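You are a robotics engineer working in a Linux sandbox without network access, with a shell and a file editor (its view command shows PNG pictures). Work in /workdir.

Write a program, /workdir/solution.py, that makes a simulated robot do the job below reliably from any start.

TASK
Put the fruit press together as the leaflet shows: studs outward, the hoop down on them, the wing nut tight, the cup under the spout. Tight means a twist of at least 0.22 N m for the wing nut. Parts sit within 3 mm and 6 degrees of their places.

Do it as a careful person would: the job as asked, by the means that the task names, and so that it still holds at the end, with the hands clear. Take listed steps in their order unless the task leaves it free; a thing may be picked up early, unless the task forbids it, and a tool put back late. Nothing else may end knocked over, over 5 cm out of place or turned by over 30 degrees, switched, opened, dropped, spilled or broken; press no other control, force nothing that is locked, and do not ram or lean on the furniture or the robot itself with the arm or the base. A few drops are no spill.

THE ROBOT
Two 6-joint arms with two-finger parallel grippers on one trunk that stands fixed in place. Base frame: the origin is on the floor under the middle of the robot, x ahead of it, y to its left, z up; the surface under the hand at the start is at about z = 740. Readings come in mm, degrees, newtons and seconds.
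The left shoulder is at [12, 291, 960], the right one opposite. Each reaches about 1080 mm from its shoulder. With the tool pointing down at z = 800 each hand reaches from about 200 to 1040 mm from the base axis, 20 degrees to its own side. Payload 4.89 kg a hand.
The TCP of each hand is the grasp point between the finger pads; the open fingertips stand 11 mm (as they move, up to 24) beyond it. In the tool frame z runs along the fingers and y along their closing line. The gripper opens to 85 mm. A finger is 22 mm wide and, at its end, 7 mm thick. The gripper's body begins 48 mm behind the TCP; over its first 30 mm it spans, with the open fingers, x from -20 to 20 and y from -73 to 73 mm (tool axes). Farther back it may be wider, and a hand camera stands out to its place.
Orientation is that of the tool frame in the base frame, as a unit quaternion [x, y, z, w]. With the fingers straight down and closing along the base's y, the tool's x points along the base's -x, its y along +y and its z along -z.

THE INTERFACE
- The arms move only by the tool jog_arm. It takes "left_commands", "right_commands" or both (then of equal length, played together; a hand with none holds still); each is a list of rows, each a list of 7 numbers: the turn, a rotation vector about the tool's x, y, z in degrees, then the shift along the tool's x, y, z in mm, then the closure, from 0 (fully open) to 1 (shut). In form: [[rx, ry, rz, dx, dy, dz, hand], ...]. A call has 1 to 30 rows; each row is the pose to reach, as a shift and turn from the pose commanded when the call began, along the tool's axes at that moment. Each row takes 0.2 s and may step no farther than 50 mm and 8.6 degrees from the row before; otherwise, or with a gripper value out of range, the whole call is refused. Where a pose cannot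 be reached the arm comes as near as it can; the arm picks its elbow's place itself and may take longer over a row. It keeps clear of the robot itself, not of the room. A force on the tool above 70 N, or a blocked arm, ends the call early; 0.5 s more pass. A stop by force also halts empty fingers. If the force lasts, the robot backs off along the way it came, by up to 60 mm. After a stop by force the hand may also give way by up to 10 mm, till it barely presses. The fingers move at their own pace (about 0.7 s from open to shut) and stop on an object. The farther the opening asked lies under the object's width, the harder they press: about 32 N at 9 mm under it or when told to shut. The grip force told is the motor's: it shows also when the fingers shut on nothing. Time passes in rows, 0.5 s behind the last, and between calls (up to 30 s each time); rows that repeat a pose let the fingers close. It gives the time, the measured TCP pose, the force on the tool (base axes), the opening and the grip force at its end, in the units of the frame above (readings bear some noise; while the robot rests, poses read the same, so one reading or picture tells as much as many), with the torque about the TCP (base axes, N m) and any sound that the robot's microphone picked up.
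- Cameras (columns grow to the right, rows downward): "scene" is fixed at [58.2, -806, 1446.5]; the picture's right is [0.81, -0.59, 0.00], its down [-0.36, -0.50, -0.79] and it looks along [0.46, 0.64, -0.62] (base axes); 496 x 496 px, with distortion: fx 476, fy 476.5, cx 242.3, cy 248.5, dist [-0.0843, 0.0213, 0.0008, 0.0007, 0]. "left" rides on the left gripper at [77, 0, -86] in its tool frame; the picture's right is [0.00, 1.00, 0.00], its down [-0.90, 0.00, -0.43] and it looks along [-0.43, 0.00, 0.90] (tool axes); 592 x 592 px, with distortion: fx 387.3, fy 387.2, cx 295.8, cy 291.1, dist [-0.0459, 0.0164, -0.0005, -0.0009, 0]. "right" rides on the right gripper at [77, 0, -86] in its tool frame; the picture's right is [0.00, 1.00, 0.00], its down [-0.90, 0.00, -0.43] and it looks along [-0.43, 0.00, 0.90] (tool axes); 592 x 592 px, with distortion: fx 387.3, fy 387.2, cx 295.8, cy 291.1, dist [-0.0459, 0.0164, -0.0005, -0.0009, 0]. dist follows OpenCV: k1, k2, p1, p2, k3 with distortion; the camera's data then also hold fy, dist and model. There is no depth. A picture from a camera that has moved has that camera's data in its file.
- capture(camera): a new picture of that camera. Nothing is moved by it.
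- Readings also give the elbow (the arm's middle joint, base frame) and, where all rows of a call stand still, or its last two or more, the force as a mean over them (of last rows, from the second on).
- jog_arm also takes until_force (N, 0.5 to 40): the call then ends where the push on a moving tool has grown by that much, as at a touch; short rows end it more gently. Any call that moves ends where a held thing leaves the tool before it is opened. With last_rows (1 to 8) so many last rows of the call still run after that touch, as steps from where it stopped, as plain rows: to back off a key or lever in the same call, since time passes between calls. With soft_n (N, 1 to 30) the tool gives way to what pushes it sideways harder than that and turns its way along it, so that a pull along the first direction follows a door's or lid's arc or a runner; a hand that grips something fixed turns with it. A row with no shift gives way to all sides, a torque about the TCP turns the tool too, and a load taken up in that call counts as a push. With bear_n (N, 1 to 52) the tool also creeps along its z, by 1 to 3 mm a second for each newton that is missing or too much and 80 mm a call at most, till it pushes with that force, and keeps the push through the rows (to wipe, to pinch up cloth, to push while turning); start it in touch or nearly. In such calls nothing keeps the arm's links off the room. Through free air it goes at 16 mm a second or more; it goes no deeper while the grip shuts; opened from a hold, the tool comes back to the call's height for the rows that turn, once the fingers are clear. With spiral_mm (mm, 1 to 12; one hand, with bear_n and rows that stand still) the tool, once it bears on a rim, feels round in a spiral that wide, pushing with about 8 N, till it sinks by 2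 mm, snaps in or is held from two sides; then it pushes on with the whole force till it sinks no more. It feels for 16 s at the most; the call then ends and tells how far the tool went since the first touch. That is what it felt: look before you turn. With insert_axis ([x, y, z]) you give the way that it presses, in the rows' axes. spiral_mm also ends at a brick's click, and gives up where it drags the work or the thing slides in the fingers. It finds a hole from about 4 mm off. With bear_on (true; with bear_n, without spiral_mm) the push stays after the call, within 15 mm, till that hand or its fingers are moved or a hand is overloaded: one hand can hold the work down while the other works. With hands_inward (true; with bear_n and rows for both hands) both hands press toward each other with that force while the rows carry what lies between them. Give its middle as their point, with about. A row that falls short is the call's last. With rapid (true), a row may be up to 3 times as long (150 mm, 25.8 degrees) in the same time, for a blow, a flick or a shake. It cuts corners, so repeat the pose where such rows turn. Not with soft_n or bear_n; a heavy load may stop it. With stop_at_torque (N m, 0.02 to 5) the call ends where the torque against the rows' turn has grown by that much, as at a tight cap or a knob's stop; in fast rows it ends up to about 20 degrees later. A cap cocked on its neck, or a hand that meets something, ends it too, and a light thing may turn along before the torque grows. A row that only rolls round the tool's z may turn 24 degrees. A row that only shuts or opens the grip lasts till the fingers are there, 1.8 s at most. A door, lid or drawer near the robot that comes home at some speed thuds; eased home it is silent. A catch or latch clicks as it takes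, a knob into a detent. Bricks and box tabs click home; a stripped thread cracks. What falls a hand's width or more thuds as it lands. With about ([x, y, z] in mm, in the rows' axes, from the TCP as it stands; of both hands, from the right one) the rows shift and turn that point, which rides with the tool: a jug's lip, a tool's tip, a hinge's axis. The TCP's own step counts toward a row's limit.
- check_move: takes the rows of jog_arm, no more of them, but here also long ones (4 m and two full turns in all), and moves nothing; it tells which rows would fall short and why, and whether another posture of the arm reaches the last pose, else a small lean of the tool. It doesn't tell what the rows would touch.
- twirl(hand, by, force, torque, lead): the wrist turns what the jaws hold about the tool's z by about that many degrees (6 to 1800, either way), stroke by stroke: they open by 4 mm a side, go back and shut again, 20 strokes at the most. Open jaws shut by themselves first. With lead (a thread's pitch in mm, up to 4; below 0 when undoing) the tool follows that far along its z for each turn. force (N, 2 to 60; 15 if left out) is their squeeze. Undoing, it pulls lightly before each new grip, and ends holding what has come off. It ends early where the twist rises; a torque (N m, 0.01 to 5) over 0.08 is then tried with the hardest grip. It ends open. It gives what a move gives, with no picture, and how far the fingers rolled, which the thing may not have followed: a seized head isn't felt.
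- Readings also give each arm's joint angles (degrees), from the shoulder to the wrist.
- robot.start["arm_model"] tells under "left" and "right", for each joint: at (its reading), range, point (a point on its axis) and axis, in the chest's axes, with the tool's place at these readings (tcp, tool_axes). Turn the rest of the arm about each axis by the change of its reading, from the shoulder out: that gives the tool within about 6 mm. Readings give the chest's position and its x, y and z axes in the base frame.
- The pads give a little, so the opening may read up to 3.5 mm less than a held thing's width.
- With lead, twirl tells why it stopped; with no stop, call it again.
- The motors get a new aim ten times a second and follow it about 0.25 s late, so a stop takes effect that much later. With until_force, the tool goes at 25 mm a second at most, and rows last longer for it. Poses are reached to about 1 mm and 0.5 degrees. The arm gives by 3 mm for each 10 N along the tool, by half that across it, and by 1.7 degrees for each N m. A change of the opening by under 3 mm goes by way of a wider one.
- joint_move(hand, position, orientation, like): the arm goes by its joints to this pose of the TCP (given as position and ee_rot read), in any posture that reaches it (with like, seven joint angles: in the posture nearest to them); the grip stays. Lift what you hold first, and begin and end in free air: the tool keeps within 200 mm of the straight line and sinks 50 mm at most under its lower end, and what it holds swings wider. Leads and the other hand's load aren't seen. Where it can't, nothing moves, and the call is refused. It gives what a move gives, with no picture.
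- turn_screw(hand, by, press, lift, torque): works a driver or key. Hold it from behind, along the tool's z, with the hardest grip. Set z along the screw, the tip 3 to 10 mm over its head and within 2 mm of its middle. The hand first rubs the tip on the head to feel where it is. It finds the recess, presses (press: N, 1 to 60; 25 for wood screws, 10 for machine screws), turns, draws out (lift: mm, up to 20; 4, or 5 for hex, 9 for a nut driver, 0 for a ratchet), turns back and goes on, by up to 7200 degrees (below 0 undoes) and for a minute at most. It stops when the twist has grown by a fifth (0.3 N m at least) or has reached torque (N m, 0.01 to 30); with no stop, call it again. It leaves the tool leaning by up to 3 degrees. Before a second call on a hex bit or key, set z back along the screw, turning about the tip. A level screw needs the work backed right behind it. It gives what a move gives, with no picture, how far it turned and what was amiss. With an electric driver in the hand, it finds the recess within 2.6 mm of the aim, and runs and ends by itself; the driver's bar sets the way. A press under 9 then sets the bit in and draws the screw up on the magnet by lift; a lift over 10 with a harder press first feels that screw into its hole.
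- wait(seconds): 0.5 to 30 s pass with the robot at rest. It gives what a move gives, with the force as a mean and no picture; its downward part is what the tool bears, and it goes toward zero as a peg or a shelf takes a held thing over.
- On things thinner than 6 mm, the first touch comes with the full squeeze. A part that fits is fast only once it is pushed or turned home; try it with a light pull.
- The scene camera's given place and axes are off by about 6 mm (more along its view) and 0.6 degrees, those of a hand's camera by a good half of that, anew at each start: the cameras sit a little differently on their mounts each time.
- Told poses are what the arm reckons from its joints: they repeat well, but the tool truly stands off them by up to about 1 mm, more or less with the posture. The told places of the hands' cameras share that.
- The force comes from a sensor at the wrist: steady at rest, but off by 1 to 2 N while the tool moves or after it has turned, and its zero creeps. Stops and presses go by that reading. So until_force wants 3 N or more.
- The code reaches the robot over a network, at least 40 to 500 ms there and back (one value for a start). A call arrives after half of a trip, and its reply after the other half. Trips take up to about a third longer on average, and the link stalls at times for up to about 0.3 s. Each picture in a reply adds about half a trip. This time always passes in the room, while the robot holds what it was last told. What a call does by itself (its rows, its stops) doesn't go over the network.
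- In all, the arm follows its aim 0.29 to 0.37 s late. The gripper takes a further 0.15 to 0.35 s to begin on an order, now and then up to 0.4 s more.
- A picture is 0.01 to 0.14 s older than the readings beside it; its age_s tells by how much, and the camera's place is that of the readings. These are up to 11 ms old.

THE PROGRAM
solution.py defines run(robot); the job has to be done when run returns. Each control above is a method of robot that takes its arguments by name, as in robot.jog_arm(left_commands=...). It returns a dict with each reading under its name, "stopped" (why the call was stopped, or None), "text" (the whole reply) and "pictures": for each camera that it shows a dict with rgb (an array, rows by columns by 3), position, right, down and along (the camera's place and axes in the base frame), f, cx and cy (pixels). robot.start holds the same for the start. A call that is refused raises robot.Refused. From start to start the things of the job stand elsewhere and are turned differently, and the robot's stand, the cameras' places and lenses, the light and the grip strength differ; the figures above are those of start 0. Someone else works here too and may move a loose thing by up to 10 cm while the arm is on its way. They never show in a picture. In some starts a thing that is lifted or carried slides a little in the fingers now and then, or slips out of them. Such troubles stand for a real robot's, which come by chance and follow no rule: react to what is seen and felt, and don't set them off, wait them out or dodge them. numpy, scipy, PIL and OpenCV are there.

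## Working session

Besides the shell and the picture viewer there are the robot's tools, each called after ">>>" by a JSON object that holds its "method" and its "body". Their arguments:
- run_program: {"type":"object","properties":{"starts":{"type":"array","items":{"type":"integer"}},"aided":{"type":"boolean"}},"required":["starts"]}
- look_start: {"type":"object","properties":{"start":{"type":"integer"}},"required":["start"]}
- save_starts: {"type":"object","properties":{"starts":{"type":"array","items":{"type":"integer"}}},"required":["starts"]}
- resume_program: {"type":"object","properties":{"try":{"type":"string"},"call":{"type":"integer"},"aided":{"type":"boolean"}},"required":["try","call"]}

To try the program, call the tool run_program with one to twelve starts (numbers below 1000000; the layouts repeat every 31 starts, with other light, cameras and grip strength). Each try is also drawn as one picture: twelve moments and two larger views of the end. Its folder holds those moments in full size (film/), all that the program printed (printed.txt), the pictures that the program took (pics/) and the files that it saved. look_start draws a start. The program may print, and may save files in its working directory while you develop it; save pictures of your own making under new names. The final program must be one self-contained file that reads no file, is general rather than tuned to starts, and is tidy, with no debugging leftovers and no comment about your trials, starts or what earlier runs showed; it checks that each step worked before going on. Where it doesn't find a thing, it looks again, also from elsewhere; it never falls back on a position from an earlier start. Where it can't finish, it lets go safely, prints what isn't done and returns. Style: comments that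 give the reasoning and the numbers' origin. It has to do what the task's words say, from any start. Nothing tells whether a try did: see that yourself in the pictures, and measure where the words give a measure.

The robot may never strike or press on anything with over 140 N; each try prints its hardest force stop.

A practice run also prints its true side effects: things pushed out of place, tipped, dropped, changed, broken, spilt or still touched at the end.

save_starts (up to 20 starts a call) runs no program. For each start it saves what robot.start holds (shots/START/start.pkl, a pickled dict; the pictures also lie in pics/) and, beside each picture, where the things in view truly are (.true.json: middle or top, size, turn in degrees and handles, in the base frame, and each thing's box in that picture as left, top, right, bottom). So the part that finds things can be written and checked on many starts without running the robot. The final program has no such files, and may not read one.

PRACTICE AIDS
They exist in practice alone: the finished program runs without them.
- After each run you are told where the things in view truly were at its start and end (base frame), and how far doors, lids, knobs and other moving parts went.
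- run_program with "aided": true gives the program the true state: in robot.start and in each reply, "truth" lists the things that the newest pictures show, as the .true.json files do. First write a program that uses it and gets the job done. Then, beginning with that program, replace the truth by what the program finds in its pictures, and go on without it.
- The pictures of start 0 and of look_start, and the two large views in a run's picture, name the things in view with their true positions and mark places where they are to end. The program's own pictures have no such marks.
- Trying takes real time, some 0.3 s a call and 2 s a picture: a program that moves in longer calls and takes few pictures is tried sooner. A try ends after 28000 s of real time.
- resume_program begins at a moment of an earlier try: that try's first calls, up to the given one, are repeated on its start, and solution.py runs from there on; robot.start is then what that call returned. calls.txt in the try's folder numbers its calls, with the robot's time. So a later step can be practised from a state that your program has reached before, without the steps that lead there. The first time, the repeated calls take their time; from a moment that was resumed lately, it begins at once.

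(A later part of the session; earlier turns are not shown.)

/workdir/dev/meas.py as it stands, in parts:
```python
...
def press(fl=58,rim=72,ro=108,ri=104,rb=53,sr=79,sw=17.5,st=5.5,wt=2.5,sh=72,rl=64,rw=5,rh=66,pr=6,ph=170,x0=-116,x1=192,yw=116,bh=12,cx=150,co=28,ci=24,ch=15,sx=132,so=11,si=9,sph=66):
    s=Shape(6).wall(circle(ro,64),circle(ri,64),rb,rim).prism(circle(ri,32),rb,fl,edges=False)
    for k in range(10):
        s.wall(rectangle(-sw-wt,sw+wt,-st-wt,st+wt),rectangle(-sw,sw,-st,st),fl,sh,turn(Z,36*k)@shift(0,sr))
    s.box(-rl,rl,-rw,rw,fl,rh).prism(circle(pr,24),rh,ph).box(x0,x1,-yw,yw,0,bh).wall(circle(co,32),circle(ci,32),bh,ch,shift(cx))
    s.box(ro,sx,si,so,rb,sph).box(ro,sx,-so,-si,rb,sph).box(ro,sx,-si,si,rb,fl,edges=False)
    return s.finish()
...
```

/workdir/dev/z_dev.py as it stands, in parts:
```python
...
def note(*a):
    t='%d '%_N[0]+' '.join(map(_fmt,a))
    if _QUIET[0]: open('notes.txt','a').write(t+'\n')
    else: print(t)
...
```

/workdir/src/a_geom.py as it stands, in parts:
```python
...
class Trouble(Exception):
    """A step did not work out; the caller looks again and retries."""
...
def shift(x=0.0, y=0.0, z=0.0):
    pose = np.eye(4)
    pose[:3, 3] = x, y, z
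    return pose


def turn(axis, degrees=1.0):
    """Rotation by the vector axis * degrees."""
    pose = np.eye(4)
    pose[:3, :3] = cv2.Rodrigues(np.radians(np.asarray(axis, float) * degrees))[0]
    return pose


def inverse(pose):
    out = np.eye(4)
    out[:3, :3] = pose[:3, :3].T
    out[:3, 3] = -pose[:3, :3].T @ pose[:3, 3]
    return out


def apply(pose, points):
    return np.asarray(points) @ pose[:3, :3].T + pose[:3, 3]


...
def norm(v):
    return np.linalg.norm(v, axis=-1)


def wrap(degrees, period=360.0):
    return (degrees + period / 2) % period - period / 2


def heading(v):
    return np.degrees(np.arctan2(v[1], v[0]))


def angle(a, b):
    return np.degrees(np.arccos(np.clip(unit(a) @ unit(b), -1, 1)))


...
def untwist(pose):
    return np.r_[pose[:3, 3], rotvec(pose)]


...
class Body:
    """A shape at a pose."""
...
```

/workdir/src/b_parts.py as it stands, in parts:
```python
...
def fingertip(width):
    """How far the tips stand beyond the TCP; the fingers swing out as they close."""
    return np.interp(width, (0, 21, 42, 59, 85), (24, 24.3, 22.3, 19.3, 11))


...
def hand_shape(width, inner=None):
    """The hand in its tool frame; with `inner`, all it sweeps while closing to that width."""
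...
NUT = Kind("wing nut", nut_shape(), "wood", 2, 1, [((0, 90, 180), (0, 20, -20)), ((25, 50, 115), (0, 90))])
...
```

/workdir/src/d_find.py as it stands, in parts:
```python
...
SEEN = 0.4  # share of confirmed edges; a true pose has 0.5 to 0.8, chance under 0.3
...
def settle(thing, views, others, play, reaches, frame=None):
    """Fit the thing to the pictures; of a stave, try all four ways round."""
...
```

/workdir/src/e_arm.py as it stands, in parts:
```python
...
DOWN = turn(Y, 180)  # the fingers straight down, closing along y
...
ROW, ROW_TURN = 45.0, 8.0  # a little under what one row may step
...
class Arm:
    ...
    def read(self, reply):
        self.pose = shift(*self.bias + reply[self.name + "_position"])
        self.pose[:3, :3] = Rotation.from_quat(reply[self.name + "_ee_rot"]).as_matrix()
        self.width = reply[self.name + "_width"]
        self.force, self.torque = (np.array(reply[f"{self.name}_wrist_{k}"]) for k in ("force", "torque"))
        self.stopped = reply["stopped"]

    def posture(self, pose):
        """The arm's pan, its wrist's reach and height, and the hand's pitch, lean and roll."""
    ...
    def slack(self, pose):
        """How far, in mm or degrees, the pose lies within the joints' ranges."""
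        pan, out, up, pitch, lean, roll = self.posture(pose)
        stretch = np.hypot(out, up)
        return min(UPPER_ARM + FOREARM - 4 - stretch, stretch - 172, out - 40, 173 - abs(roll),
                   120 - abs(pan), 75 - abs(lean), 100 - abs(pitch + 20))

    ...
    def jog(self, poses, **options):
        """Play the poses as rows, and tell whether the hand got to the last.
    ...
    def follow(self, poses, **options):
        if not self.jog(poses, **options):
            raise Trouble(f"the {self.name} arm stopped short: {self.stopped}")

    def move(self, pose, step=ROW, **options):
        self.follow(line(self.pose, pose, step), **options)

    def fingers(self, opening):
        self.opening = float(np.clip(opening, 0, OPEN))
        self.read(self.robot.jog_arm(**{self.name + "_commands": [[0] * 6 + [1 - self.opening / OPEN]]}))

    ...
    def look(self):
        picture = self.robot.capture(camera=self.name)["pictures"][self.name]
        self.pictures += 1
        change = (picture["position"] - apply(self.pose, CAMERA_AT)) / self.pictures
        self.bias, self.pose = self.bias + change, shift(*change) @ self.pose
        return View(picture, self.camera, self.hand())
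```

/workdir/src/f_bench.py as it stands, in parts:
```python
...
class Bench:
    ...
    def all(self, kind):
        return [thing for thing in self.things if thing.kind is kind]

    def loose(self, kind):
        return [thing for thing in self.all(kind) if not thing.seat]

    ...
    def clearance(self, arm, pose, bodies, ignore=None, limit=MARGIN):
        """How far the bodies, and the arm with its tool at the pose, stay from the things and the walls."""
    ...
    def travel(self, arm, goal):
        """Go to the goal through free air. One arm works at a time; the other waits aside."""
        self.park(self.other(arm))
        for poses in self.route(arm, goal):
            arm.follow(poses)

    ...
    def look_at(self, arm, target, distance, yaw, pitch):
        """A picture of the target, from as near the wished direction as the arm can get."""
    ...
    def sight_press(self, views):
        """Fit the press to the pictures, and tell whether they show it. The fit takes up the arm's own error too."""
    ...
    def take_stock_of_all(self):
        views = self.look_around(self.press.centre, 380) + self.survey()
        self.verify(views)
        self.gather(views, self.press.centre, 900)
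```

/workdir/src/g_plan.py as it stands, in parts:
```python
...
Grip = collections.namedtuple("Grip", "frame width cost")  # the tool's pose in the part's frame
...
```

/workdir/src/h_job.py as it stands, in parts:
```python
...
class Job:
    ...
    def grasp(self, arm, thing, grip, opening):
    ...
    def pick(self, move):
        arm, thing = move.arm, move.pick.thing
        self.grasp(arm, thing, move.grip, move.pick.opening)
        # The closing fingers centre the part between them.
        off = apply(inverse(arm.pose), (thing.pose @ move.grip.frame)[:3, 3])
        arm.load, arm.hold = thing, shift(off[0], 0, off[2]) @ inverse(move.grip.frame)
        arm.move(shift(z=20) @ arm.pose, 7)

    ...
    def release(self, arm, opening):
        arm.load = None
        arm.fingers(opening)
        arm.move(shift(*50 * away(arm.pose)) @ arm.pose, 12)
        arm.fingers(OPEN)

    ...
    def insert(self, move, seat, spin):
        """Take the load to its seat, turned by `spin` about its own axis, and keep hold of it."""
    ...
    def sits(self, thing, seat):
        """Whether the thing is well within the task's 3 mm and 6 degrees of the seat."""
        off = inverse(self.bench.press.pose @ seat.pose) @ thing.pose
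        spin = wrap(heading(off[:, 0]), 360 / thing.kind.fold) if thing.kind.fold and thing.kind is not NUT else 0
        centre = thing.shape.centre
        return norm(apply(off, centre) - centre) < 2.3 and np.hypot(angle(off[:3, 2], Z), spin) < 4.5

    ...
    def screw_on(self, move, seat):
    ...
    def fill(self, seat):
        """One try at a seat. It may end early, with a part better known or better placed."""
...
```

```bash
cd /workdir && cat src/h_job.py; cat dev/z_dev.py dev/build.sh
```

```text
# --------------------------------------------------------------------------
# The job
# --------------------------------------------------------------------------

class Seat:
    """Where a part belongs, in the press's frame.

    `rim` is how far above its seat the part can first catch on something,
    `stop` how far above it the hand's way down ends, and `aside` is where it
    comes down, in its own axes, to pass the spindle or the spout.
    """

    def __init__(self, kind, pose, rim, stop=0.0, aside=(0, 0)):
        self.kind, self.pose, self.rim, self.stop, self.aside = kind, pose, rim, stop, aside


# The leaflet's steps, in its order.
STEPS = [
    [Seat(BOARD, turn(Z, yaw) @ shift(0, 0.5, TRAY_FLOOR), 18, aside=(0, 12)) for yaw in (0, 180)],
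    [Seat(NOTCHED, shift(x, 0, 78), 14, aside=(x / 5, 0)) for x in (-28, 28)],
    [Seat(PLAIN, turn(Z, 90) @ shift(x, 0, 104), 8, aside=(x / 5, 0)) for x in (28, -28)],
    [Seat(PLATE, shift(z=138), SPINDLE_TOP - 138)],
    [Seat(STAVE, socket, SOCKET_TOP - TRAY_FLOOR) for socket in SOCKETS],
    # Only a finger's corner fits between two staves; past their bevels the hoop slides down by itself.
    [Seat(HOOP, shift(z=130), 32, stop=24.5)],
    [Seat(NUT, shift(z=156), SPINDLE_TOP - 156, stop=10.6)],  # there its thread meets the spindle's
    [Seat(CUP, CUP_SEAT, 4.5, aside=(22, 0))],
]
# How far a held part may be off, in the tool's axes: flat pads let it slide and turn only in their plane.
HELD = (1.2, 0.8, 0.5, 0.3, 1.0, 0.4)
SLID = (5, 1.0, 5, 0.6, 6.0, 0.6)
SAGGING = (3, 1.0, 3, 4.0, 4.0, 3.0)  # the hoop's weight prises the fingers a little apart
# Where to try when a part catches on a rim; the tightest fit leaves 0.6 mm a side.
PECKS = [(0, 0), (1, 0), (-1, 0), (0, 1), (0, -1), (1, 1), (-1, -1), (1, -1), (-1, 1), (2, 0), (-2, 0)]
PITCH = 2.5  # of the spindle's thread
TIGHT = 0.32  # N m; the task asks for 0.22, and the reading is good to about 0.03
TRIES = 7


class Job:
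    def __init__(self, robot):
        self.robot = robot
        self.bench = Bench(robot)
        self.planner = Planner(self.bench)
        self.move = None  # the one under way
        self.focus = None  # where things may have changed if it fails

    # ---- taking a part

    def approach(self, move):
        """Look at the part from just above; tell whether it lies as the move was planned for."""
        bench, arm, thing = self.bench, move.arm, move.pick.thing
        thing.pose, self.focus = move.pick.pose, thing.centre
        tool = thing.pose @ move.grip.frame
        arm.opening = OPEN
        bench.travel(arm, shift(*55 * away(tool)) @ tool)
        view = arm.look()
        settle(thing, [view], bench.things, STANDING if thing.kind.fold else ROUND, (10, 4, 3))
        note("pick", arm.name, thing.kind.name, move.grip.width, "tilt %.0f" % angle(tool[:3, 2], -Z), (thing.pose - move.pick.pose)[:2, 3], thing.support, thing.lead)
        if thing.support < SEEN:
            bench.things.remove(thing)
            raise Trouble(f"the {thing.kind.name} is not where it was")
        for other in [other for kind in LOOSE for other in bench.loose(kind)]:
            if other is not thing and norm(other.centre - thing.centre) < 200 and bench.in_sight(other, view):
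                seen = Thing(other.kind, other.pose)
                fit([seen], [view], bench.things[:0], STANDING, (6, 3))
                note("  other", other.kind.name, support(seen, [view], [t for t in bench.things if t is not other]), gap(seen.pose, other.pose)[0])
        distance, turned = gap(thing.pose @ move.grip.frame, tool)
        return distance < 3 and turned < 5

    def grasp(self, arm, thing, grip, opening):
        tool = thing.pose @ grip.frame
        arm.fingers(opening)
        arm.move(shift(*28 * away(tool)) @ tool, 15)
        arm.move(tool, 4, until_force=TOUCH)
        arm.fingers(grip.width - 10)  # the hardest grip
        note("  width", arm.width, grip.width)
        if not arm.gripping or not -4 < arm.width - grip.width < 2:
            arm.fingers(opening)
            raise Trouble(f"the fingers missed the {thing.kind.name}")

    def pick(self, move):
        arm, thing = move.arm, move.pick.thing
        self.grasp(arm, thing, move.grip, move.pick.opening)
        # The closing fingers centre the part between them.
        off = apply(inverse(arm.pose), (thing.pose @ move.grip.frame)[:3, 3])
        arm.load, arm.hold = thing, shift(off[0], 0, off[2]) @ inverse(move.grip.frame)
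        arm.move(shift(z=20) @ arm.pose, 7)

    def sight_load(self, arm, view):
        """See how the part sits in the hand; it counts as slid only if that fits clearly better."""
        thing, things, fits = arm.load, self.bench.things, []
        for play, reaches, favour in ((HELD, (6, 4, 3), 0.05), (SAGGING if thing.kind is HOOP else SLID, (24, 10, 4, 3), 0)):
            thing.pose = arm.pose @ arm.hold
            fit([thing], [view], things, play, reaches, arm.pose @ shift(z=15))
            fits.append((support(thing, [view], things) + favour, thing.pose))
        note("  load", *[x for s, p in fits for x in (untwist(shift(z=-15) @ inverse(arm.pose) @ p @ inverse(arm.hold) @ shift(z=15)), s)])
        share, thing.pose = max(fits, key=lambda each: each[0])
        if share < SEEN:
            raise Trouble(f"the {thing.kind.name} has shifted in the hand")
        arm.hold = inverse(arm.pose) @ thing.pose

    # ---- putting it down

    def release(self, arm, opening):
        arm.load = None
        arm.fingers(opening)
        arm.move(shift(*50 * away(arm.pose)) @ arm.pose, 12)
        arm.fingers(OPEN)

    def set_down(self, arm, end, look=True):
        """Put the load down at one end of its move, feeling for what bears it."""
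        self.bench.travel(arm, shift(z=25) @ end.pose @ inverse(arm.hold))
        if look:
            self.sight_load(arm, arm.look())
        self.focus = arm.load.centre
        tool = end.pose @ inverse(arm.hold)
        arm.move(shift(z=15) @ tool, 5)
        arm.jog(line(arm.pose, shift(z=-4) @ tool, 1.3), until_force=TOUCH)
        arm.load.pose = end.pose
        self.release(arm, end.opening)

    def lower(self, arm, seat, tool):
        """Lower the load into its seat, trying around if it catches; tell whether it went in."""
        if any(seat.aside):
            arm.move(tool(*seat.aside, seat.rim + 3), 5)
        for x, y in PECKS:
            if seat.kind is not CUP:  # coming from above twice takes up the joints' play
                arm.follow(line(arm.pose, tool(x, y, seat.rim + 9), 5) + [tool(x, y, seat.rim + 5)])
            arm.move(tool(x, y, seat.rim + 2.5), 5)
            # Short rows keep the push under 10 N, though the stop comes a row late.
            step = max(1.3, (seat.rim - seat.stop + 5) / 20)
            arm.jog(line(arm.pose, tool(x, y, seat.stop - 2.5), step), until_force=TOUCH)
            height = arm.pose[2, 3] - tool(x, y, seat.stop)[2, 3]
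            note("  peck", x, y, (arm.pose - tool(x, y, seat.stop))[:3, 3], bool(arm.stopped))
            if not arm.gripping:
                raise Trouble(f"the {seat.kind.name} has left the hand")
            if height < (1.7 if seat.kind is NUT else 3.5):
                return True
            arm.move(shift(z=3) @ arm.pose)
        return False

    def insert(self, move, seat, spin):
        """Take the load to its seat, turned by `spin` about its own axis, and keep hold of it."""
        bench, arm = self.bench, move.arm

        def tool(x, y, z):
            return bench.press.pose @ seat.pose @ shift(x, y, z) @ spin @ inverse(arm.hold)

        bench.travel(arm, tool(*seat.aside, seat.rim + 18))
        self.focus = arm.load.centre
        for _ in range(2):
            view = arm.look()
            if not bench.sight_press([view]):
                self.focus = None
                raise Trouble("the press is not where it was")
            self.sight_load(arm, view)
            if self.lower(arm, seat, tool):
                return
            arm.move(tool(*seat.aside, seat.rim + 3), 5)
            arm.move(tool(*seat.aside, seat.rim + 12), 5)
        raise Trouble(f"the {seat.kind.name} does not go in")

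    def sits(self, thing, seat):
        """Whether the thing is well within the task's 3 mm and 6 degrees of the seat."""
        off = inverse(self.bench.press.pose @ seat.pose) @ thing.pose
        spin = wrap(heading(off[:, 0]), 360 / thing.kind.fold) if thing.kind.fold and thing.kind is not NUT else 0
        centre = thing.shape.centre
        return norm(apply(off, centre) - centre) < 2.3 and np.hypot(angle(off[:3, 2], Z), spin) < 4.5

    def check(self, arm, thing, seat):
        bench, view = self.bench, arm.look()
        off = inverse(bench.press.pose @ seat.pose) @ thing.pose
        bench.sight_press([view])
        goal = thing.pose = bench.press.pose @ seat.pose @ turn(Z, heading(off[:, 0]))
        thing.lead = min(thing.lead, 1)
        settle(thing, [view], bench.things, (0.3, 0.3, 3, 0.5, 0.5, 20) if thing.kind is NUT else (2, 2, 0.5, 1, 1, 3), (8, 4, 3))
        note("  sits", untwist(inverse(goal) @ thing.pose), thing.support, thing.lead)
        if thing.support < SEEN or not self.sits(thing, seat):
            raise Trouble(f"the {thing.kind.name} does not sit right")
        thing.seat = seat

    # ---- the wing nut

    def stroke(self, arm, nut, pose, frame):
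        """The tool's poses that screw the nut on from its pose, as far as the arm can follow."""
        poses = []
        for k in range(45):
            tool = pose @ shift(z=-PITCH * k * ROW_TURN / 360) @ turn(Z, -k * ROW_TURN) @ frame
            if min(arm.slack(tool), arm.slack(shift(z=50) @ tool)) < 3:
                break
            if k % 3 == 0 and self.bench.clearance(arm, tool, [Body(hand_shape(45, 25), tool)], nut, 3) < 3:
                break
            poses.append(tool)
        return poses[1:]

    def twist(self, arm, rows):
        """Turn the held nut by so many rows, and tell whether it has become tight."""
        nut, frame = arm.pose @ inverse(self.move.grip.frame), self.move.grip.frame
        start = arm.torque[2]
        poses = [nut @ shift(z=-PITCH * k * ROW_TURN / 360) @ turn(Z, -k * ROW_TURN) @ frame for k in range(1, rows + 1)]
        done = arm.jog(poses, stop_at_torque=0.12)
        note("  stroke", rows, done, arm.torque[2] - start, arm.force, arm.stopped, arm.posture(arm.pose)[5])
        if not done:
            # It has met the plate: go on in small steps, reading the torque at rest.
            for _ in range(40):
                step = arm.pose @ inverse(frame) @ turn(Z, -3) @ frame
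                if arm.torque[2] - start > TIGHT + 0.04 or arm.slack(step) < 0:
                    break
                arm.follow([step])
                note("    tq", arm.torque[2] - start, arm.posture(arm.pose)[5])
        held = arm.torque[2]
        arm.fingers(45)
        # The sensor's zero shifts as the wrist turns, so the true torque is what goes when the fingers open.
        torque = held - arm.torque[2]
        note("  torque", torque)
        self.release(arm, 45)
        return torque > TIGHT - 0.04

    def screw_on(self, move, seat):
        bench, arm, nut = self.bench, move.arm, move.pick.thing
        top = bench.press.pose @ seat.pose @ shift(z=seat.stop)
        rows, yaw = max((len(self.stroke(arm, nut, top @ turn(Z, yaw), move.grip.frame)), yaw) for yaw in range(0, 360, 15))
        self.insert(move, seat, turn(Z, yaw))
        arm.move(shift(z=-1.5) @ arm.pose)  # about 5 N, so that the thread takes
        arm.load = None
        for _ in range(30):
            before = arm.pose
            tight = self.twist(arm, rows)
            nut.pose = shift(z=-50) @ arm.pose @ inverse(before) @ nut.pose
            if tight:
                return
            view = arm.look()
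            off = inverse(bench.press.pose @ seat.pose) @ nut.pose
            bench.sight_press([view])
            goal = nut.pose = bench.press.pose @ seat.pose @ shift(z=off[2, 3]) @ turn(Z, heading(off[:, 0]))
            settle(nut, [view], bench.things, (0.3, 0.3, 3, 0.5, 0.5, 20), (10, 4, 3))
            note("  nut", off[2, 3], untwist(inverse(goal) @ nut.pose), nut.support)
            if nut.support < SEEN:
                raise Trouble("the wing nut has left the spindle")
            off = inverse(bench.press.pose @ seat.pose) @ nut.pose
            nut.pose = bench.press.pose @ seat.pose @ shift(z=max(0, off[2, 3])) @ turn(Z, heading(off[:, 0]))
            # The hub is round, so the fingers may take it up to 25 degrees askew of the wings.
            options = [Grip(turn(Z, yaw + skew) @ shift(z=8) @ turn(Y, tilt) @ DOWN @ shift(z=-fingertip(24.6)), 24.6,
                            abs(skew) / 6 + abs(tilt) / 4)
                       for yaw in (0, 180) for skew in (0, 25, -25) for tilt in (0, 12, -12, 25, -25)]
            lengths = [len(self.stroke(arm, nut, nut.pose, grip.frame)) for grip in options]
            rows, grip = max(zip(lengths, options), key=lambda each: (each[0] > 2, each[0] - each[1].cost))
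            self.move = move._replace(grip=grip)
            bench.travel(arm, shift(z=50) @ nut.pose @ grip.frame)
            self.grasp(arm, nut, grip, 45)
        raise Trouble("the wing nut does not get tight")

    # ---- the steps

    def choose(self, seat):
        """The next move toward filling the seat, and whether it ends there."""
        bench, planner = self.bench, self.planner
        goal = bench.press.pose @ seat.pose @ shift(z=seat.stop)
        parts = bench.loose(seat.kind)
        # Whatever has fallen on the press is in the way, so it goes first.
        strays = [thing for kind in LOOSE for thing in bench.loose(kind)
                  if kind in PINCHES and norm((thing.centre - bench.press.pose[:3, 3])[:2]) < 115]
        if strays:
            parts = [max(strays, key=lambda thing: thing.centre[2])]
        if parts and parts[0].kind is seat.kind:
            goals = [goal @ turn(Z, yaw) for yaw in (range(0, 180, 20) if seat.kind is NUT else (0,))]
            move = planner.best_move(parts, goals)
            if move:
                return move, True
        return next(filter(None, map(planner.move_aside, parts)), None), False

    def fill(self, seat):
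        """One try at a seat. It may end early, with a part better known or better placed."""
        bench = self.bench
        for thing in bench.loose(seat.kind):
            if seat.kind is not NUT and self.sits(thing, seat):
                thing.seat = seat
                return
        self.move, direct = move, _ = self.choose(seat)
        if move is None:
            note("no move", seat.kind.name)
            bench.take_stock_of_all()
            return
        arm, thing = move.arm, move.pick.thing
        if not thing.studied and (not thing.stands or thing.kind is STAVE and thing.lead < 0.5):
            thing.studied = True
            bench.take_stock(thing.centre, 230)
            note("studied", thing.centre, thing.pose[2, :3] * 10, thing.support, thing.lead)
        elif self.approach(move):
            self.pick(move)
            if not direct:
                note("  aside", move.place.pose[:3, 3], move.place.pose[2, :3])
                self.set_down(arm, move.place)
                return
            if seat.kind is NUT:
                self.screw_on(move, seat)
            else:
                spin = inverse(bench.press.pose @ seat.pose) @ move.place.pose
                self.insert(move, seat, turn(Z, heading(spin[:, 0])))
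                self.release(arm, move.place.opening)
            self.check(arm, thing, seat)

    def recover(self):
        """After a trouble: empty the hands, and see how things lie now."""
        bench = self.bench
        for arm in bench.arms:
            if arm.load and arm.gripping:
                self.set_down(arm, self.move.pick, look=False)
            elif arm.load:
                # It fell somewhere behind the hand, which went on while the fingers closed.
                back = self.move.pick.pose[:3, 3] - arm.pose[:3, 3]
                self.focus = np.r_[arm.pose[:2, 3] + unit(back[:2]) * min(norm(back[:2]), 80), TABLE + 40]
                bench.things.remove(arm.load)
                arm.load = None
            elif arm.opening < OPEN:
                self.release(arm, arm.width + 8 * arm.gripping)
        if self.focus is None:
            bench.follow_press()
        else:
            bench.take_stock(self.focus)

    def install(self, seat):
        """Try till the seat is filled; tell whether it is."""
        troubled, tries = False, 0.0
        while not self.filled(seat) and tries < TRIES:
            try:
                if troubled:
                    self.recover()
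                    troubled = False
                snapshot(self)
                self.fill(seat)
                tries += 0.5
            except (Trouble, self.robot.Refused) as trouble:
                print(f"Trying again: {trouble}.")
                note("TROUBLE", trouble)
                troubled, tries = True, tries + 1
                if self.move:
                    self.planner.failures[self.move.arm, id(self.move.grip)] += 1
        return self.filled(seat)

    def filled(self, seat):
        return any(thing.seat is seat for thing in self.bench.things)

    def work(self):
        bench = self.bench
        if not bench.things:
            bench.explore()
        for seats in STEPS:
            # The farthest first: it leaves the hand least choice.
            for seat in sorted(seats, key=lambda seat: -apply(bench.press.pose @ seat.pose, seat.kind.shape.centre)[0]):
                if not self.install(seat):
                    return
        snapshot(self)
        bench.look_at(bench.arms[1], bench.press.pose[:3, 3] + [0, -50, 100], 290, 30, 55)


def run(robot):
    job = Job(robot)
    job.work()
    for arm in job.bench.arms:
        job.bench.park(arm)
    undone = [seat.kind.name for seats in STEPS for seat in seats if not job.filled(seat)]
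    print("Not in place: " + ", ".join(undone) if undone else "The press is put together.")

# ================= DEV ONLY
import pickle as _pk, time as _tm, os as _os, sys as _sys, traceback as _tb
np.set_printoptions(suppress=True, precision=1, linewidth=200)
cv2.setNumThreads(1)
_N=[0]; _LOG=[]; _CLK=[0.]; _QUIET=[True]
def _fmt(x):
    if isinstance(x,(float,np.floating)): return '%.2f'%x
    if isinstance(x,np.ndarray): return '['+' '.join('%.1f'%v for v in x.ravel()).replace('-0.0','0').replace('0.0','0')+']' if 0 else '['+' '.join('%g'%(round(float(v),1)+0) for v in x.ravel())+']'
    return str(x)
def note(*a):
    t='%d '%_N[0]+' '.join(map(_fmt,a))
    if _QUIET[0]: open('notes.txt','a').write(t+'\n')
    else: print(t)
def snapshot(job,name='snap'):
    if not _QUIET[0]: return
    _JOB[:]=[job]
    b=job.bench; seats=[s for ss in STEPS for s in ss]
    _pk.dump(dict(things=[(t.kind.name,t.pose,seats.index(t.seat) if t.seat else None,t.lead) for t in b.things],table=b.table.shape.corners,middle=b.middle,
        cams=[(a.camera.correction,a.camera.casts) for a in b.arms],arms=[(a.bias,a.pictures,a.hold,b.things.index(a.load) if a.load in b.things else None,a.opening) for a in b.arms]),open(name+'%d.pkl'%_N[0],'wb'))
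    if name=='snap': note('snap t=%.0f'%_CLK[0])
def restore(job,fn):
    d=_pk.load(open(fn,'rb')); b=job.bench; seats=[s for ss in STEPS for s in ss]
    K={k.name:k for k in list(globals().values()) if isinstance(k,Kind)}
    for n,p,s,l in d['things']:
        t=Thing(K[n],p); t.seat=None if s is None else seats[s]; t.lead=l; b.things.append(t)
    b.press=b.things[0]; lo,hi=d['table'].min(0),d['table'].max(0); b.middle=d['middle']
    b.table=Body(Shape(200).box(lo[0],hi[0],lo[1],hi[1],lo[2],hi[2]).finish(),np.eye(4))
    for a,(c,k) in zip(b.arms,d['cams']): a.camera.correction,a.camera.casts=c,k
    for a,(bi,n,h,l,o) in zip(b.arms,d.get('arms',[])):
        a.pose=shift(*bi-a.bias)@a.pose; a.bias,a.pictures,a.hold,a.load,a.opening=bi,n,h,None if l is None else b.things[l],o
_JOB=[]; _look=Arm.look
def _look2(s):
    v=_look(s)
    if _JOB and _QUIET[0]: _os.makedirs('at',exist_ok=True); snapshot(_JOB[0],'at/')
    return v
Arm.look=_look2
def _strip(r):
    r=dict(r)
    if r.get('pictures'): r['pictures']={k:{a:b for a,b in v.items() if a!='rgb'} for k,v in r['pictures'].items()}
    return r
class _Rec:
    def __init__(s,robot):
        s._r=robot; s.start=robot.start; s.Refused=robot.Refused; s._f=open('log.pkl','wb'); _pk.dump(('start',{},_strip(s.start)),s._f)
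    def __getattr__(s,name):
        def call(**kw):
            try: r=getattr(s._r,name)(**kw)
            except s.Refused as e: note('REFUSED',name,e); _pk.dump((name,kw,str(e)),s._f); raise
            _N[0]+=1; _CLK[0]=r.get('clock',_CLK[0]); s.last=r
            _pk.dump((name,kw,_strip(r)),s._f); s._f.flush()
            if r.get('stopped') and 'until_force' not in kw and 'stop_at_torque' not in kw: note('STOPPED',r['stopped'])
            return r
        return call
_run=run
def run(robot):
    t0=_tm.time(); c0=_tm.process_time(); robot=_Rec(robot)
    try:
        if 'experiment' in globals(): experiment(robot)
        else: _run(robot)
    except Exception: note('EXC',_tb.format_exc()[-900:]); print(_tb.format_exc()[-300:])
    note('END real %.0f cpu %.0f clock %.0f'%(_tm.time()-t0,_tm.process_time()-c0,_CLK[0]))
#!/bin/bash
# dev build: src + recorder (+ experiment file)
cd /workdir; { for f in src/[a-z]_*.py; do cat $f; echo; echo; done; cat dev/z_dev.py; [ -n "$1" ] && cat "$@"; } > solution.py; python -m py_compile solution.py && python -m pyflakes solution.py 2>/dev/null | head
```

```bash
cd /workdir && cat dev/lib.py dev/x3.py dev/last.sh dev/fl.py dev/par.sh tmp/pl.py; ls runs | tail -30; df -h . | tail -1; free -g
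```

```text
import sys,pickle,time,glob,os
for f in sorted(glob.glob('/workdir/src/[a-z]_*.py')): exec(compile(open(f).read(),f,'exec'))
np.set_printoptions(suppress=True,precision=2,linewidth=160)
def sheet(ims,cols,fn='/workdir/tmp/a.png'):
    ims=list(ims)
    while len(ims)%cols: ims.append(ims[0]*0)
    cv2.imwrite(fn,np.vstack([np.hstack(ims[i:i+cols]) for i in range(0,len(ims),cols)]))
def overlay(v,bodies,size=592,crop=None,gam=.8,dot=10,others=None):
    c,s=np.array([296,296.]),296
    if crop is not None: c=v.project(np.array(crop[:3],float))[0]; s=crop[3]*387/norm(v.eye-crop[:3])
    k=size/(2*s); M=np.array([[-k,0,size/2+k*c[0]],[0,-k,size/2+k*c[1]]])
    im=cv2.warpAffine((255*(v.image[:,:,::-1]/255.)**gam).astype(np.uint8),M,(size,size),flags=cv2.INTER_CUBIC)
    for i,b in enumerate(bodies):
        for m in matches(b,[v],others or bodies,2):
            for p in m.pixels@M[:,:2].T+M[:,2]: cv2.circle(im,(int(p[0]*16),int(p[1]*16)),dot,[(0,255,0),(255,255,0),(255,0,255),(255,100,50)][i%4],-1,cv2.LINE_AA,4)
    return im
def loadsurvey(s):
    D=pickle.load(open(sorted(glob.glob(f'/workdir/runs/0[01][089]_start{s}/log.pkl'))[0],'rb'))
    C={h:Camera() for h in HANDS}; V=[]
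    for l in D['log']:
        T=np.eye(4); T[:3,3],T[:3,:3]=l['pose']
        V.append(View(l['pic'],C[l['h']],Body(hand_shape(85),T)))
    return D,C,V
KINDS={k.name:k for k in list(globals().values()) if isinstance(k,Kind)}
def loadworld(s):
    D,C,V=loadsurvey(s); W=pickle.load(open(f'/workdir/tmp/world{s}.pkl','rb'))
    for h in C: C[h].correction=W['mounts'][h]
    return D,C,V,[Thing(KINDS[n],p) for n,p in W['things']]
exec(compile(open('/workdir/dev/z_dev.py').read(),'z_dev','exec')); _QUIET[0]=False
np.set_printoptions(suppress=True,precision=2,linewidth=160)
def rundir(r): return sorted(glob.glob(f'/workdir/runs/{r}*'),key=len)[0] if not os.path.isdir(r) else r
@functools.lru_cache(4)
def readlog(r):
    f=open(rundir(r)+'/log.pkl','rb'); L=[]
    while 1:
        try: L.append(pickle.load(f))
        except EOFError: break
    L=[l for l in L if not isinstance(l[2],str)]
    for k in ('left','right','scene'):
        P=[l[2]['pictures'][k] for l in L if k in (l[2].get('pictures') or {})]
        for p,fn in zip(P[::-1],sorted(glob.glob(rundir(r)+f'/pics/*_{k}.png'),key=lambda x:-int(os.path.basename(x).split('_')[0]))): p['file']=fn
    return L
def withpics(r,n,reply):
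    reply=dict(reply)
    if reply.get('pictures'): reply['pictures']={k:dict(v,rgb=cv2.imread(v['file'])[:,:,::-1]) for k,v in reply['pictures'].items()}
    return reply
def raw(r,ns=None,size=444,cols=4):
    L=readlog(r); ns=[n for n in (ns or range(1,len(L))) if n<len(L) and L[n][2].get('pictures')]
    ims=[cv2.resize(cv2.imread(list(L[n][2]['pictures'].values())[0]['file'])[::-1,::-1],(size,size),interpolation=cv2.INTER_AREA) for n in ns]
    for n,i in zip(ns,ims): cv2.putText(i,str(n),(5,18),0,.6,(255,255,255),2)
    sheet(ims,min(cols,len(ims)))
class EndOfLog(BaseException): pass
class Replay:
    """Gives back the recorded replies from call n on, whatever is asked."""
    class Refused(Exception): pass
    def __init__(s,r,n=0,stop=None):
        s.r=r; s.L=readlog(r); _N[0]=n; s.stop=stop or len(s.L)-1
        s.start={}
        for l in s.L[:n+1]: s.start.update(l[2])
    def __getattr__(s,name):
        def call(**kw):
            if _N[0]>=s.stop or s.L[_N[0]+1][0]!=name: raise EndOfLog(_N[0],name)
            _N[0]+=1; return withpics(s.r,_N[0],s.L[_N[0]][2])
        return call
def snaps(r): return sorted(int(os.path.basename(f)[4:-4]) for f in glob.glob(rundir(r)+'/snap*.pkl'))
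def jobat(r,n,stop=None):
    k=max(x for x in snaps(r) if x<=n); job=Job(Replay(r,k,stop)); restore(job,rundir(r)+'/snap%d.pkl'%k); return job
def viewat(r,n,job=None):
    job=job or jobat(r,max(n,snaps(r)[0])); L=readlog(r); rep=withpics(r,n,L[n][2]); h=list(rep['pictures'])[0]; a=job.bench.arms[HANDS.index(h)]
    st={}
    for l in L[:n+1]: st.update(l[2])
    a.read(st); return View(rep['pictures'][h],a.camera,a.hand())
def at(r,n):
    """job, arm, view at picture n"""
    job=Job(Replay(r,n)); restore(job,rundir(r)+'/at/%d.pkl'%n); v=viewat(r,n,job)
    return job,[a for a in job.bench.arms if a.camera is v.camera][0],v
def experiment(robot):
    job=Job(robot); restore(job,'/workdir/runs/011_start2/snap358.pkl')
    job.work()
d=$(ls -d /workdir/runs/* | tail -1); echo $d $(date +%T); cat $d/notes.txt | grep -v "^  *[~^]"; python -c "exec(open(\"/workdir/dev/lib.py\").read()); raw(\"$d\",size=${1:-370})"
exec(open('/workdir/dev/lib.py').read())
L=readlog(sys.argv[1])
for n in range(int(sys.argv[2]),min(len(L),int(sys.argv[3])+1)):
    c,k,r=L[n]
    h=k.get('camera') or k.get('hand') or ('left' if 'left_commands' in k else 'right' if 'right_commands' in k else h)
    if c=='capture': print(n,'pic',h); continue
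    print(n,h[0],len(k.get(h+'_commands',[])),*[a[:5] for a in k if 'commands' not in a],r[h+'_position'],'w',r[h+'_width'],'F',*r[h+'_wrist_force'],'T',*r[h+'_wrist_torque'],'roll',r[h+'_joint angles'][-1],(r['stopped'] or '')[11:70])
#!/bin/bash
# par.sh script args... : split the args over two processes
export OMP_NUM_THREADS=1 OPENBLAS_NUM_THREADS=1
s=$1; shift; a=("$@"); n=$(( (${#a[@]}+1)/2 ))
python3 $s "${a[@]:0:$n}" > /workdir/tmp/o1.txt 2>&1 &
python3 $s "${a[@]:$n}" > /workdir/tmp/o2.txt 2>&1; wait
cat /workdir/tmp/o1.txt /workdir/tmp/o2.txt | sed 's/array//g; s/np.float64//g'
exec(open('/workdir/dev/lib.py').read())
class R: pass
for s in sys.argv[1:]:
    D,C,V,W=loadworld(s); r=R(); r.start=D['start']
    job=Job(r); b=job.bench; b.things=W; b.press=W[0]; b.table=table_top(V); b.middle=W[0].pose[:3,3]
    print('start',s)
    for seats in STEPS:
        for seat in sorted(seats, key=lambda seat: -apply(b.press.pose @ seat.pose, seat.kind.shape.centre)[0]):
            for a in b.arms: a.pose=shift(400, b.middle[1] / 2 + 520 * a.side, TABLE + 360) @ DOWN; a.load=None
            t0=time.time()
            if not b.loose(seat.kind): print(' missing',seat.kind.name); continue
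            m=job.planner.best_move(b.loose(seat.kind),[b.press.pose@seat.pose])
            if m is None: print(' NONE',seat.kind.name,'%.1f'%(time.time()-t0)); continue
            t1=time.time(); a=m.arm; T0=m.pick.pose@m.grip.frame; T1=m.place.pose@m.grip.frame
            try:
                r1=b.route(a,shift(z=55)@T0); a.pose=shift(z=20)@T0; a.load=m.pick.thing; a.hold=inverse(m.grip.frame); a.width=m.grip.width
                r2=b.route(a,shift(z=seat.rim+16)@T1); h=round(r2[0][-1][2,3]-TABLE)
            except Trouble as e: h=e
            print(' ',seat.kind.name[:7],a.name[0],'c%.0f'%m.cost,m.grip.width,apply(m.grip.frame,fingertip(m.grip.width)*Z).round(),'tilt %.0f %.0f'%(angle(T0[:3,2],-Z),angle(T1[:3,2],-Z)),'open',m.pick.opening,m.place.opening,'h',h,'t %.1f %.1f'%(t1-t0,time.time()-t1),flush=True)
            m.pick.thing.pose=m.place.pose; m.pick.thing.seat=seat
002_start1
004_start0
006_start0
007_start0
008_start28
008_start6
008_start7
008_start8
009_start0
009_start1
009_start10
009_start12
009_start13
009_start16
009_start19
009_start2
009_start24
009_start26
009_start27
009_start3
010_start1
011_start0
011_start2
012_start2
013_start2
014_start2
015_start2
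016_start2
/dev/vda        252G  2.4G   79G   3% /
               total        used        free      shared  buff/cache   available
Mem:               3           0           3           0           0           3
Swap:              0           0           0
```

```bash
cd /workdir && cp -r src tmp/src_v1 && python - <<'E'
import re
p='src/h_job.py'; s=open(p).read()
a=s.index('    def sits(self'); b=s.index('    # ---- the steps')
s=s[:a]+'''    def sits(self, thing, seat):
        """Whether the thing is well within the task's 3 mm and 6 degrees of the seat; the nut, whether it is on the thread."""
        off = inverse(self.bench.press.pose @ seat.pose) @ thing.pose
        if thing.kind is NUT:
            off = shift(z=-np.clip(off[2, 3], 0, seat.stop)) @ turn(Z, -heading(off[:, 0])) @ off
        spin = wrap(heading(off[:, 0]), 360 / thing.kind.fold) if thing.kind.fold else 0
        centre = thing.shape.centre
        return norm(apply(off, centre) - centre) < 2.3 and np.hypot(angle(off[:3, 2], Z), spin) < 4.5

    def check(self, arm, thing, seat):
        bench, view = self.bench, arm.look()
        off = inverse(bench.press.pose @ seat.pose) @ thing.pose
        bench.sight_press([view])
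        goal = thing.pose = bench.press.pose @ seat.pose @ turn(Z, heading(off[:, 0]))
        thing.lead = min(thing.lead, 1)
        settle(thing, [view], bench.things, (2, 2, 0.5, 1, 1, 3), (8, 4, 3))
        note("  sits", untwist(inverse(goal) @ thing.pose), thing.support, thing.lead)
        if thing.support < SEEN or not self.sits(thing, seat):
            raise Trouble(f"the {thing.kind.name} does not sit right")
        thing.seat = seat

    # ---- the wing nut

    def stroke(self, arm, nut, pose, frame):
        """For how many rows the arm can screw the nut on from that pose."""
        for k in range(45):
            tool = pose @ screwed(k * ROW_TURN) @ frame
            if min(arm.slack(tool), arm.slack(shift(z=50) @ tool)) < 3:
                break
            if k % 3 == 0 and self.bench.clearance(arm, tool, [Body(hand_shape(NUT_OPENING, 25), tool)], nut, 3) < 3:
                break
        return k - 1

    def twist(self, arm, nut, frame, rows):
        """Turn the held nut by so many rows, or till it is tight, and let go."""
        pose, start = arm.pose @ inverse(frame), arm.torque[2]
        done = arm.jog([pose @ screwed(k * ROW_TURN) @ frame for k in range(1, rows + 1)], stop_at_torque=SNUG)
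        note("  stroke", rows, done, arm.torque[2] - start, arm.force, arm.posture(arm.pose)[5])
        # On the plate, the pads slip round the hub till a wing meets a finger; then
        # the torque grows by 0.1 N m a degree. So go on in small steps, reading it at rest.
        for _ in range(0 if done else 50):
            step = arm.pose @ inverse(frame) @ turn(Z, -1.5) @ frame
            if arm.torque[2] - start > TIGHT + 0.05 or arm.slack(step) < 0:
                break
            arm.follow([step])
            note("    ~tq", arm.torque[2] - start, arm.posture(arm.pose)[5])
        held, nut.pose = arm.torque[2], arm.pose @ inverse(frame)
        arm.fingers(NUT_OPENING)
        # The sensor's zero shifts as the wrist turns, so the true torque is what goes when the fingers open.
        self.torque = held - arm.torque[2]
        note("  torque", self.torque)
        self.release(arm, NUT_OPENING)

    def start_nut(self, move, seat):
        """Set the nut on the spindle, with the wrist wound back, and turn it till the thread holds it."""
        arm, nut = move.arm, move.pick.thing
        top = self.bench.press.pose @ seat.pose @ shift(z=seat.stop)
        rows, yaw = max((self.stroke(arm, nut, top @ turn(Z, yaw), move.grip.frame), yaw) for yaw in range(0, 360, 15))
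        self.insert(move, seat, turn(Z, yaw))
        arm.move(shift(z=-1.5) @ arm.pose)  # about 5 N, so that the thread takes
        arm.load, nut.seat = None, seat
        self.twist(arm, nut, inverse(arm.hold), rows)

    def sight_nut(self, nut, view):
        """See how the wings stand; tell how far the nut still has to go down."""
        bench, fits = self.bench, []
        height = np.clip((inverse(bench.press.pose @ nut.seat.pose) @ nut.pose)[2, 3], 0, nut.seat.stop)
        if not bench.sight_press([view]):
            self.focus = None
            raise Trouble("the press is not where it was")
        home = bench.press.pose @ nut.seat.pose
        for yaw in range(0, 180, 15):
            nut.pose = home @ shift(z=height) @ turn(Z, yaw)
            settle(nut, [view], bench.things, (0.3, 0.3, 3, 0.5, 0.5, 10), (10, 4, 3))
            fits.append((nut.support, inverse(home) @ nut.pose))
        share, off = max(fits, key=lambda each: each[0])
        note("  nut", height, off[:3, 3], share)
        if share < SEEN:
            bench.things.remove(nut)
            raise Trouble("the wing nut is not on the spindle")
        nut.pose = home @ shift(z=max(0, off[2, 3])) @ turn(Z, heading(off[:, 0]))
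        return off[2, 3]

    def tighten(self, nut):
        """Screw the nut down stroke by stroke, with a look and a new grip for each."""
        bench, arm = self.bench, min(self.bench.arms, key=lambda arm: norm(arm.pose[:3, 3] - nut.centre))
        self.focus = nut.centre
        near = norm(arm.pose[:3, 3] - nut.centre) < 90
        view = arm.look() if near else bench.look_at(arm, nut.centre, 200, 0, 30)
        for _ in range(30):
            if self.sight_nut(nut, view) < 2.3 and self.torque > TIGHT:
                self.tight = True
                return
            # The hub is round, so the fingers may take it askew of the wings, or aslant, where reach is short.
            options = [Grip(turn(Z, yaw + skew) @ shift(z=8) @ turn(Y, tilt) @ DOWN @ shift(z=-fingertip(24.6)), 24.6,
                            abs(skew) / 100 + abs(tilt) / 50)
                       for yaw in (0, 180) for skew in (0, 25, -25) for tilt in (0, 12, -12, 25, -25)]
            lengths = [self.stroke(arm, nut, nut.pose, grip.frame) for grip in options]
            rows, grip = max(zip(lengths, options), key=lambda each: each[0] / (1 + each[1].cost))
            if rows < 1:
                raise Trouble("the wing nut is out of reach")
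            bench.travel(arm, shift(z=50) @ nut.pose @ grip.frame)
            self.grasp(arm, nut, grip, NUT_OPENING)
            self.twist(arm, nut, grip.frame, rows)
            view = arm.look()
        raise Trouble("the wing nut does not get tight")

'''+s[b:]
s=s.replace('''PITCH = 2.5  # of the spindle's thread
TIGHT = 0.32  # N m; the task asks for 0.22, and the reading is good to about 0.03
TRIES = 7
''','''NUT_OPENING = 45
SNUG, TIGHT = 0.1, 0.29  # N m; the task asks for 0.22, and the reading is good to about 0.03
TRIES = 7


def screwed(degrees):
    """The nut's motion on the spindle's M12 thread, whose pitch is 1.75 mm."""
    return shift(z=-1.75 * degrees / 360) @ turn(Z, -degrees)
''')
s=s.replace('''        self.focus = None  # where things may have changed if it fails
''','''        self.focus = None  # where things may have changed if it fails
        self.torque, self.tight = 0.0, False  # of the wing nut
''')
s=s.replace('''        for thing in bench.loose(seat.kind):
            if seat.kind is not NUT and self.sits(thing, seat):
                thing.seat = seat
                return
''','''        for thing in bench.all(seat.kind):
            if thing.seat is seat:
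                return self.tighten(thing)
            if self.sits(thing, seat):
                thing.seat = seat
                return
''')
s=s.replace('''            note("no move", seat.kind.name)
            bench.take_stock_of_all()
            return
''','''            note("no move", seat.kind.name)
            bench.take_stock_of_all()
            return 2
''')
s=s.replace('''            if seat.kind is NUT:
                self.screw_on(move, seat)
            else:
                spin = inverse(bench.press.pose @ seat.pose) @ move.place.pose
                self.insert(move, seat, turn(Z, heading(spin[:, 0])))
                self.release(arm, move.place.opening)
            self.check(arm, thing, seat)
''','''            if seat.kind is NUT:
                self.start_nut(move, seat)
            else:
                spin = inverse(bench.press.pose @ seat.pose) @ move.place.pose
                self.insert(move, seat, turn(Z, heading(spin[:, 0])))
                self.release(arm, move.place.opening)
                self.check(arm, thing, seat)
''')
s=s.replace('''                self.fill(seat)
                tries += 0.5
''','''                tries += self.fill(seat) or 0.5
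''')
s=s.replace('''        return any(thing.seat is seat for thing in self.bench.things)
''','''        return any(thing.seat is seat for thing in self.bench.things) and (seat.kind is not NUT or self.tight)
''')
open(p,'w').write(s)
E
cat tmp/h3.py; cat runs/016_start2/notes.txt | head -80
```

```text
exec(open('/workdir/dev/lib.py').read())
job=jobat('011_start2',358); b=job.bench; seat=STEPS[5][0]
G=grips(HOOP); A=list(G)
for g in A:
    if angle(g.frame[:3,2],-Z)>65: continue
    G[:]=[g]; m=job.planner.best_move(b.loose(HOOP),[b.press.pose@seat.pose@shift(z=seat.stop)])
    print(apply(g.frame,fingertip(3)*Z),round(angle(g.frame[:3,2],-Z)),round(angle(g.frame[:3,:3]@CAMERA_AT,Z)),round(g.cost,1),m and (round(m.cost),round(m.pick.cost),round(m.place.cost),m.place.opening))
0 snap t=0
4 pick left hoop 3 tilt 30 [0.9 1.4] 0.67 0.00
8   width 3.10 3
13   press [0.2 0 -0.2 -0.1 0 0] 0.58
13   load [0.2 0.9 0 0 -0.1 0] 0.35 [0.9 0.2 1.5 6.8 0.3 1.7] 0.80
16   peck 0 0 [0.6 0.5 -2] False
20   press [-0.1 0.4 0.2 0.1 0 -0.1] 0.65
20   sits [-0.1 -0.1 0 -0.1 -0.1 0.5] 0.69 0.00
20 snap t=727
23 pick left wing nut 24.60 tilt 0 [0.8 0.3] 0.67 0.00
27   width 24.90 24.60
31   press [-0.4 0 -0.2 0 0 0.1] 0.59
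31   load [0.2 0.2 -0.6 0 -1.1 0] 0.66 [1.1 0.3 -1.7 -0.1 -0.9 0] 0.63
34   peck 0 0 [0.2 -0.1 -0.4] True
37   stroke 40 True 0.01 [-3.9 2.9 3.4] None -163.45
38   torque 0.02
42   press [-0.5 0.4 -0.2 0 0.1 -0.1] 0.62
42   nut 6.39 [-0.3 -0.1 2.5 -0.3 -0.3 0.5] 0.70
48   width 24.90 24.60
50   stroke 23 True 0.06 [-6.6 0.2 2.8] None -166.37
51   torque 0.04
55   press [0 -0.3 0.4 0 0 0] 0.59
55   nut 6.92 [0.2 0.1 1.2 0.3 0.2 -0.4] 0.66
61   width 23.20 24.60
63   stroke 42 True -0.02 [-2.5 -0.9 0.8] None -167.70
64   torque 0.04
68   press [0 0 -0.3 0 0 0] 0.59
68   nut 5.27 [0.3 -0.1 1.2 0 0.3 -2.2] 0.67
74   width 24.90 24.60
76   stroke 25 True 0.06 [-7 3.7 2.7] None -164.90
77   torque 0.03
81   press [0.1 0.1 0.1 0 0 0] 0.60
81   nut 4.74 [-0.3 0 0.8 0.1 -0.2 0.3] 0.70
87   width 23.20 24.60
89   stroke 42 True -0.03 [-1.8 -0.3 0.2] None -164.33
90   torque 0.04
94   press [-0.1 -0.3 -0.1 -0.1 0 0] 0.60
94   nut 3.07 [-0.2 0.2 1.9 0.1 -0.1 -2.1] 0.67
100   width 24.90 24.60
102   stroke 25 True 0.05 [-8.3 -0.2 3.7] None -162.59
103   torque 0.03
107   press [0 0.3 0.4 0.1 0 0] 0.59
107   nut 2.86 [0.2 0 0.2 0 0.2 0.8] 0.71
113   width 24.90 24.60
115   stroke 23 True 0.04 [-6.2 0.4 2.2] None -166.41
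116   torque 0.04
120   press [0.2 -0.1 -0.2 0 0 0] 0.61
120   nut 1.67 [-0.3 -0.2 0.6 -0.3 -0.3 -0.2] 0.67
126   width 23.50 24.60
128   stroke 42 True 0.00 [-9.3 2.8 -1.2] None -166.73
129   torque 0.04
133   press [-0.3 0.2 -0.1 0 0 0] 0.61
133   nut 0.06 [-0.2 0.1 0.5 -0.1 -0.2 -2.5] 0.66
139   width 24.90 24.60
140   stroke 25 False -0.17 [-3.4 0.1 -1.8] stopped in row 15 (left hand): the torque grew by the amount asked; the commanded pose is now the measured one -69.62
141     tq 0.13 -71.71
142     tq 0.22 -74.81
143     tq 0.23 -77.63
144     tq 0.15 -80.66
145     tq 0.16 -83.73
146     tq 0.14 -86.77
147     tq 0.13 -89.65
148     tq 0.12 -92.87
149     tq 0.26 -95.72
150     tq 0.30 -98.46
151     tq 0.19 -101.84
152     tq 0.34 -104.45
153     tq 0.26 -107.54
154     tq 0.49 -110.52
155   torque 0.49
159   press [-0.4 -0.5 -0.1 -0.1 0 -0.1] 0.55
159   sits [0.1 0 -0.2 0 0.2 4.3] 0.39 0.00
159 TROUBLE the wing nut does not sit right
165 snap t=1032
172 studied [616.6 10.1 909.2] [-0.2 -0.4 10] 0.41 0.00
172 snap t=1048
174 pick left wing nut 24.60 tilt 2 [0 -0.4] 0.40 0.00
178   width 23.20 24.60
179 STOPPED stopped in row 4 (left hand): the held thing left the tool; the commanded pose is now the measured one
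179 TROUBLE the left arm stopped short: stopped in row 4 (left hand): the held thing left the tool; the commanded pose is now the measured one
```

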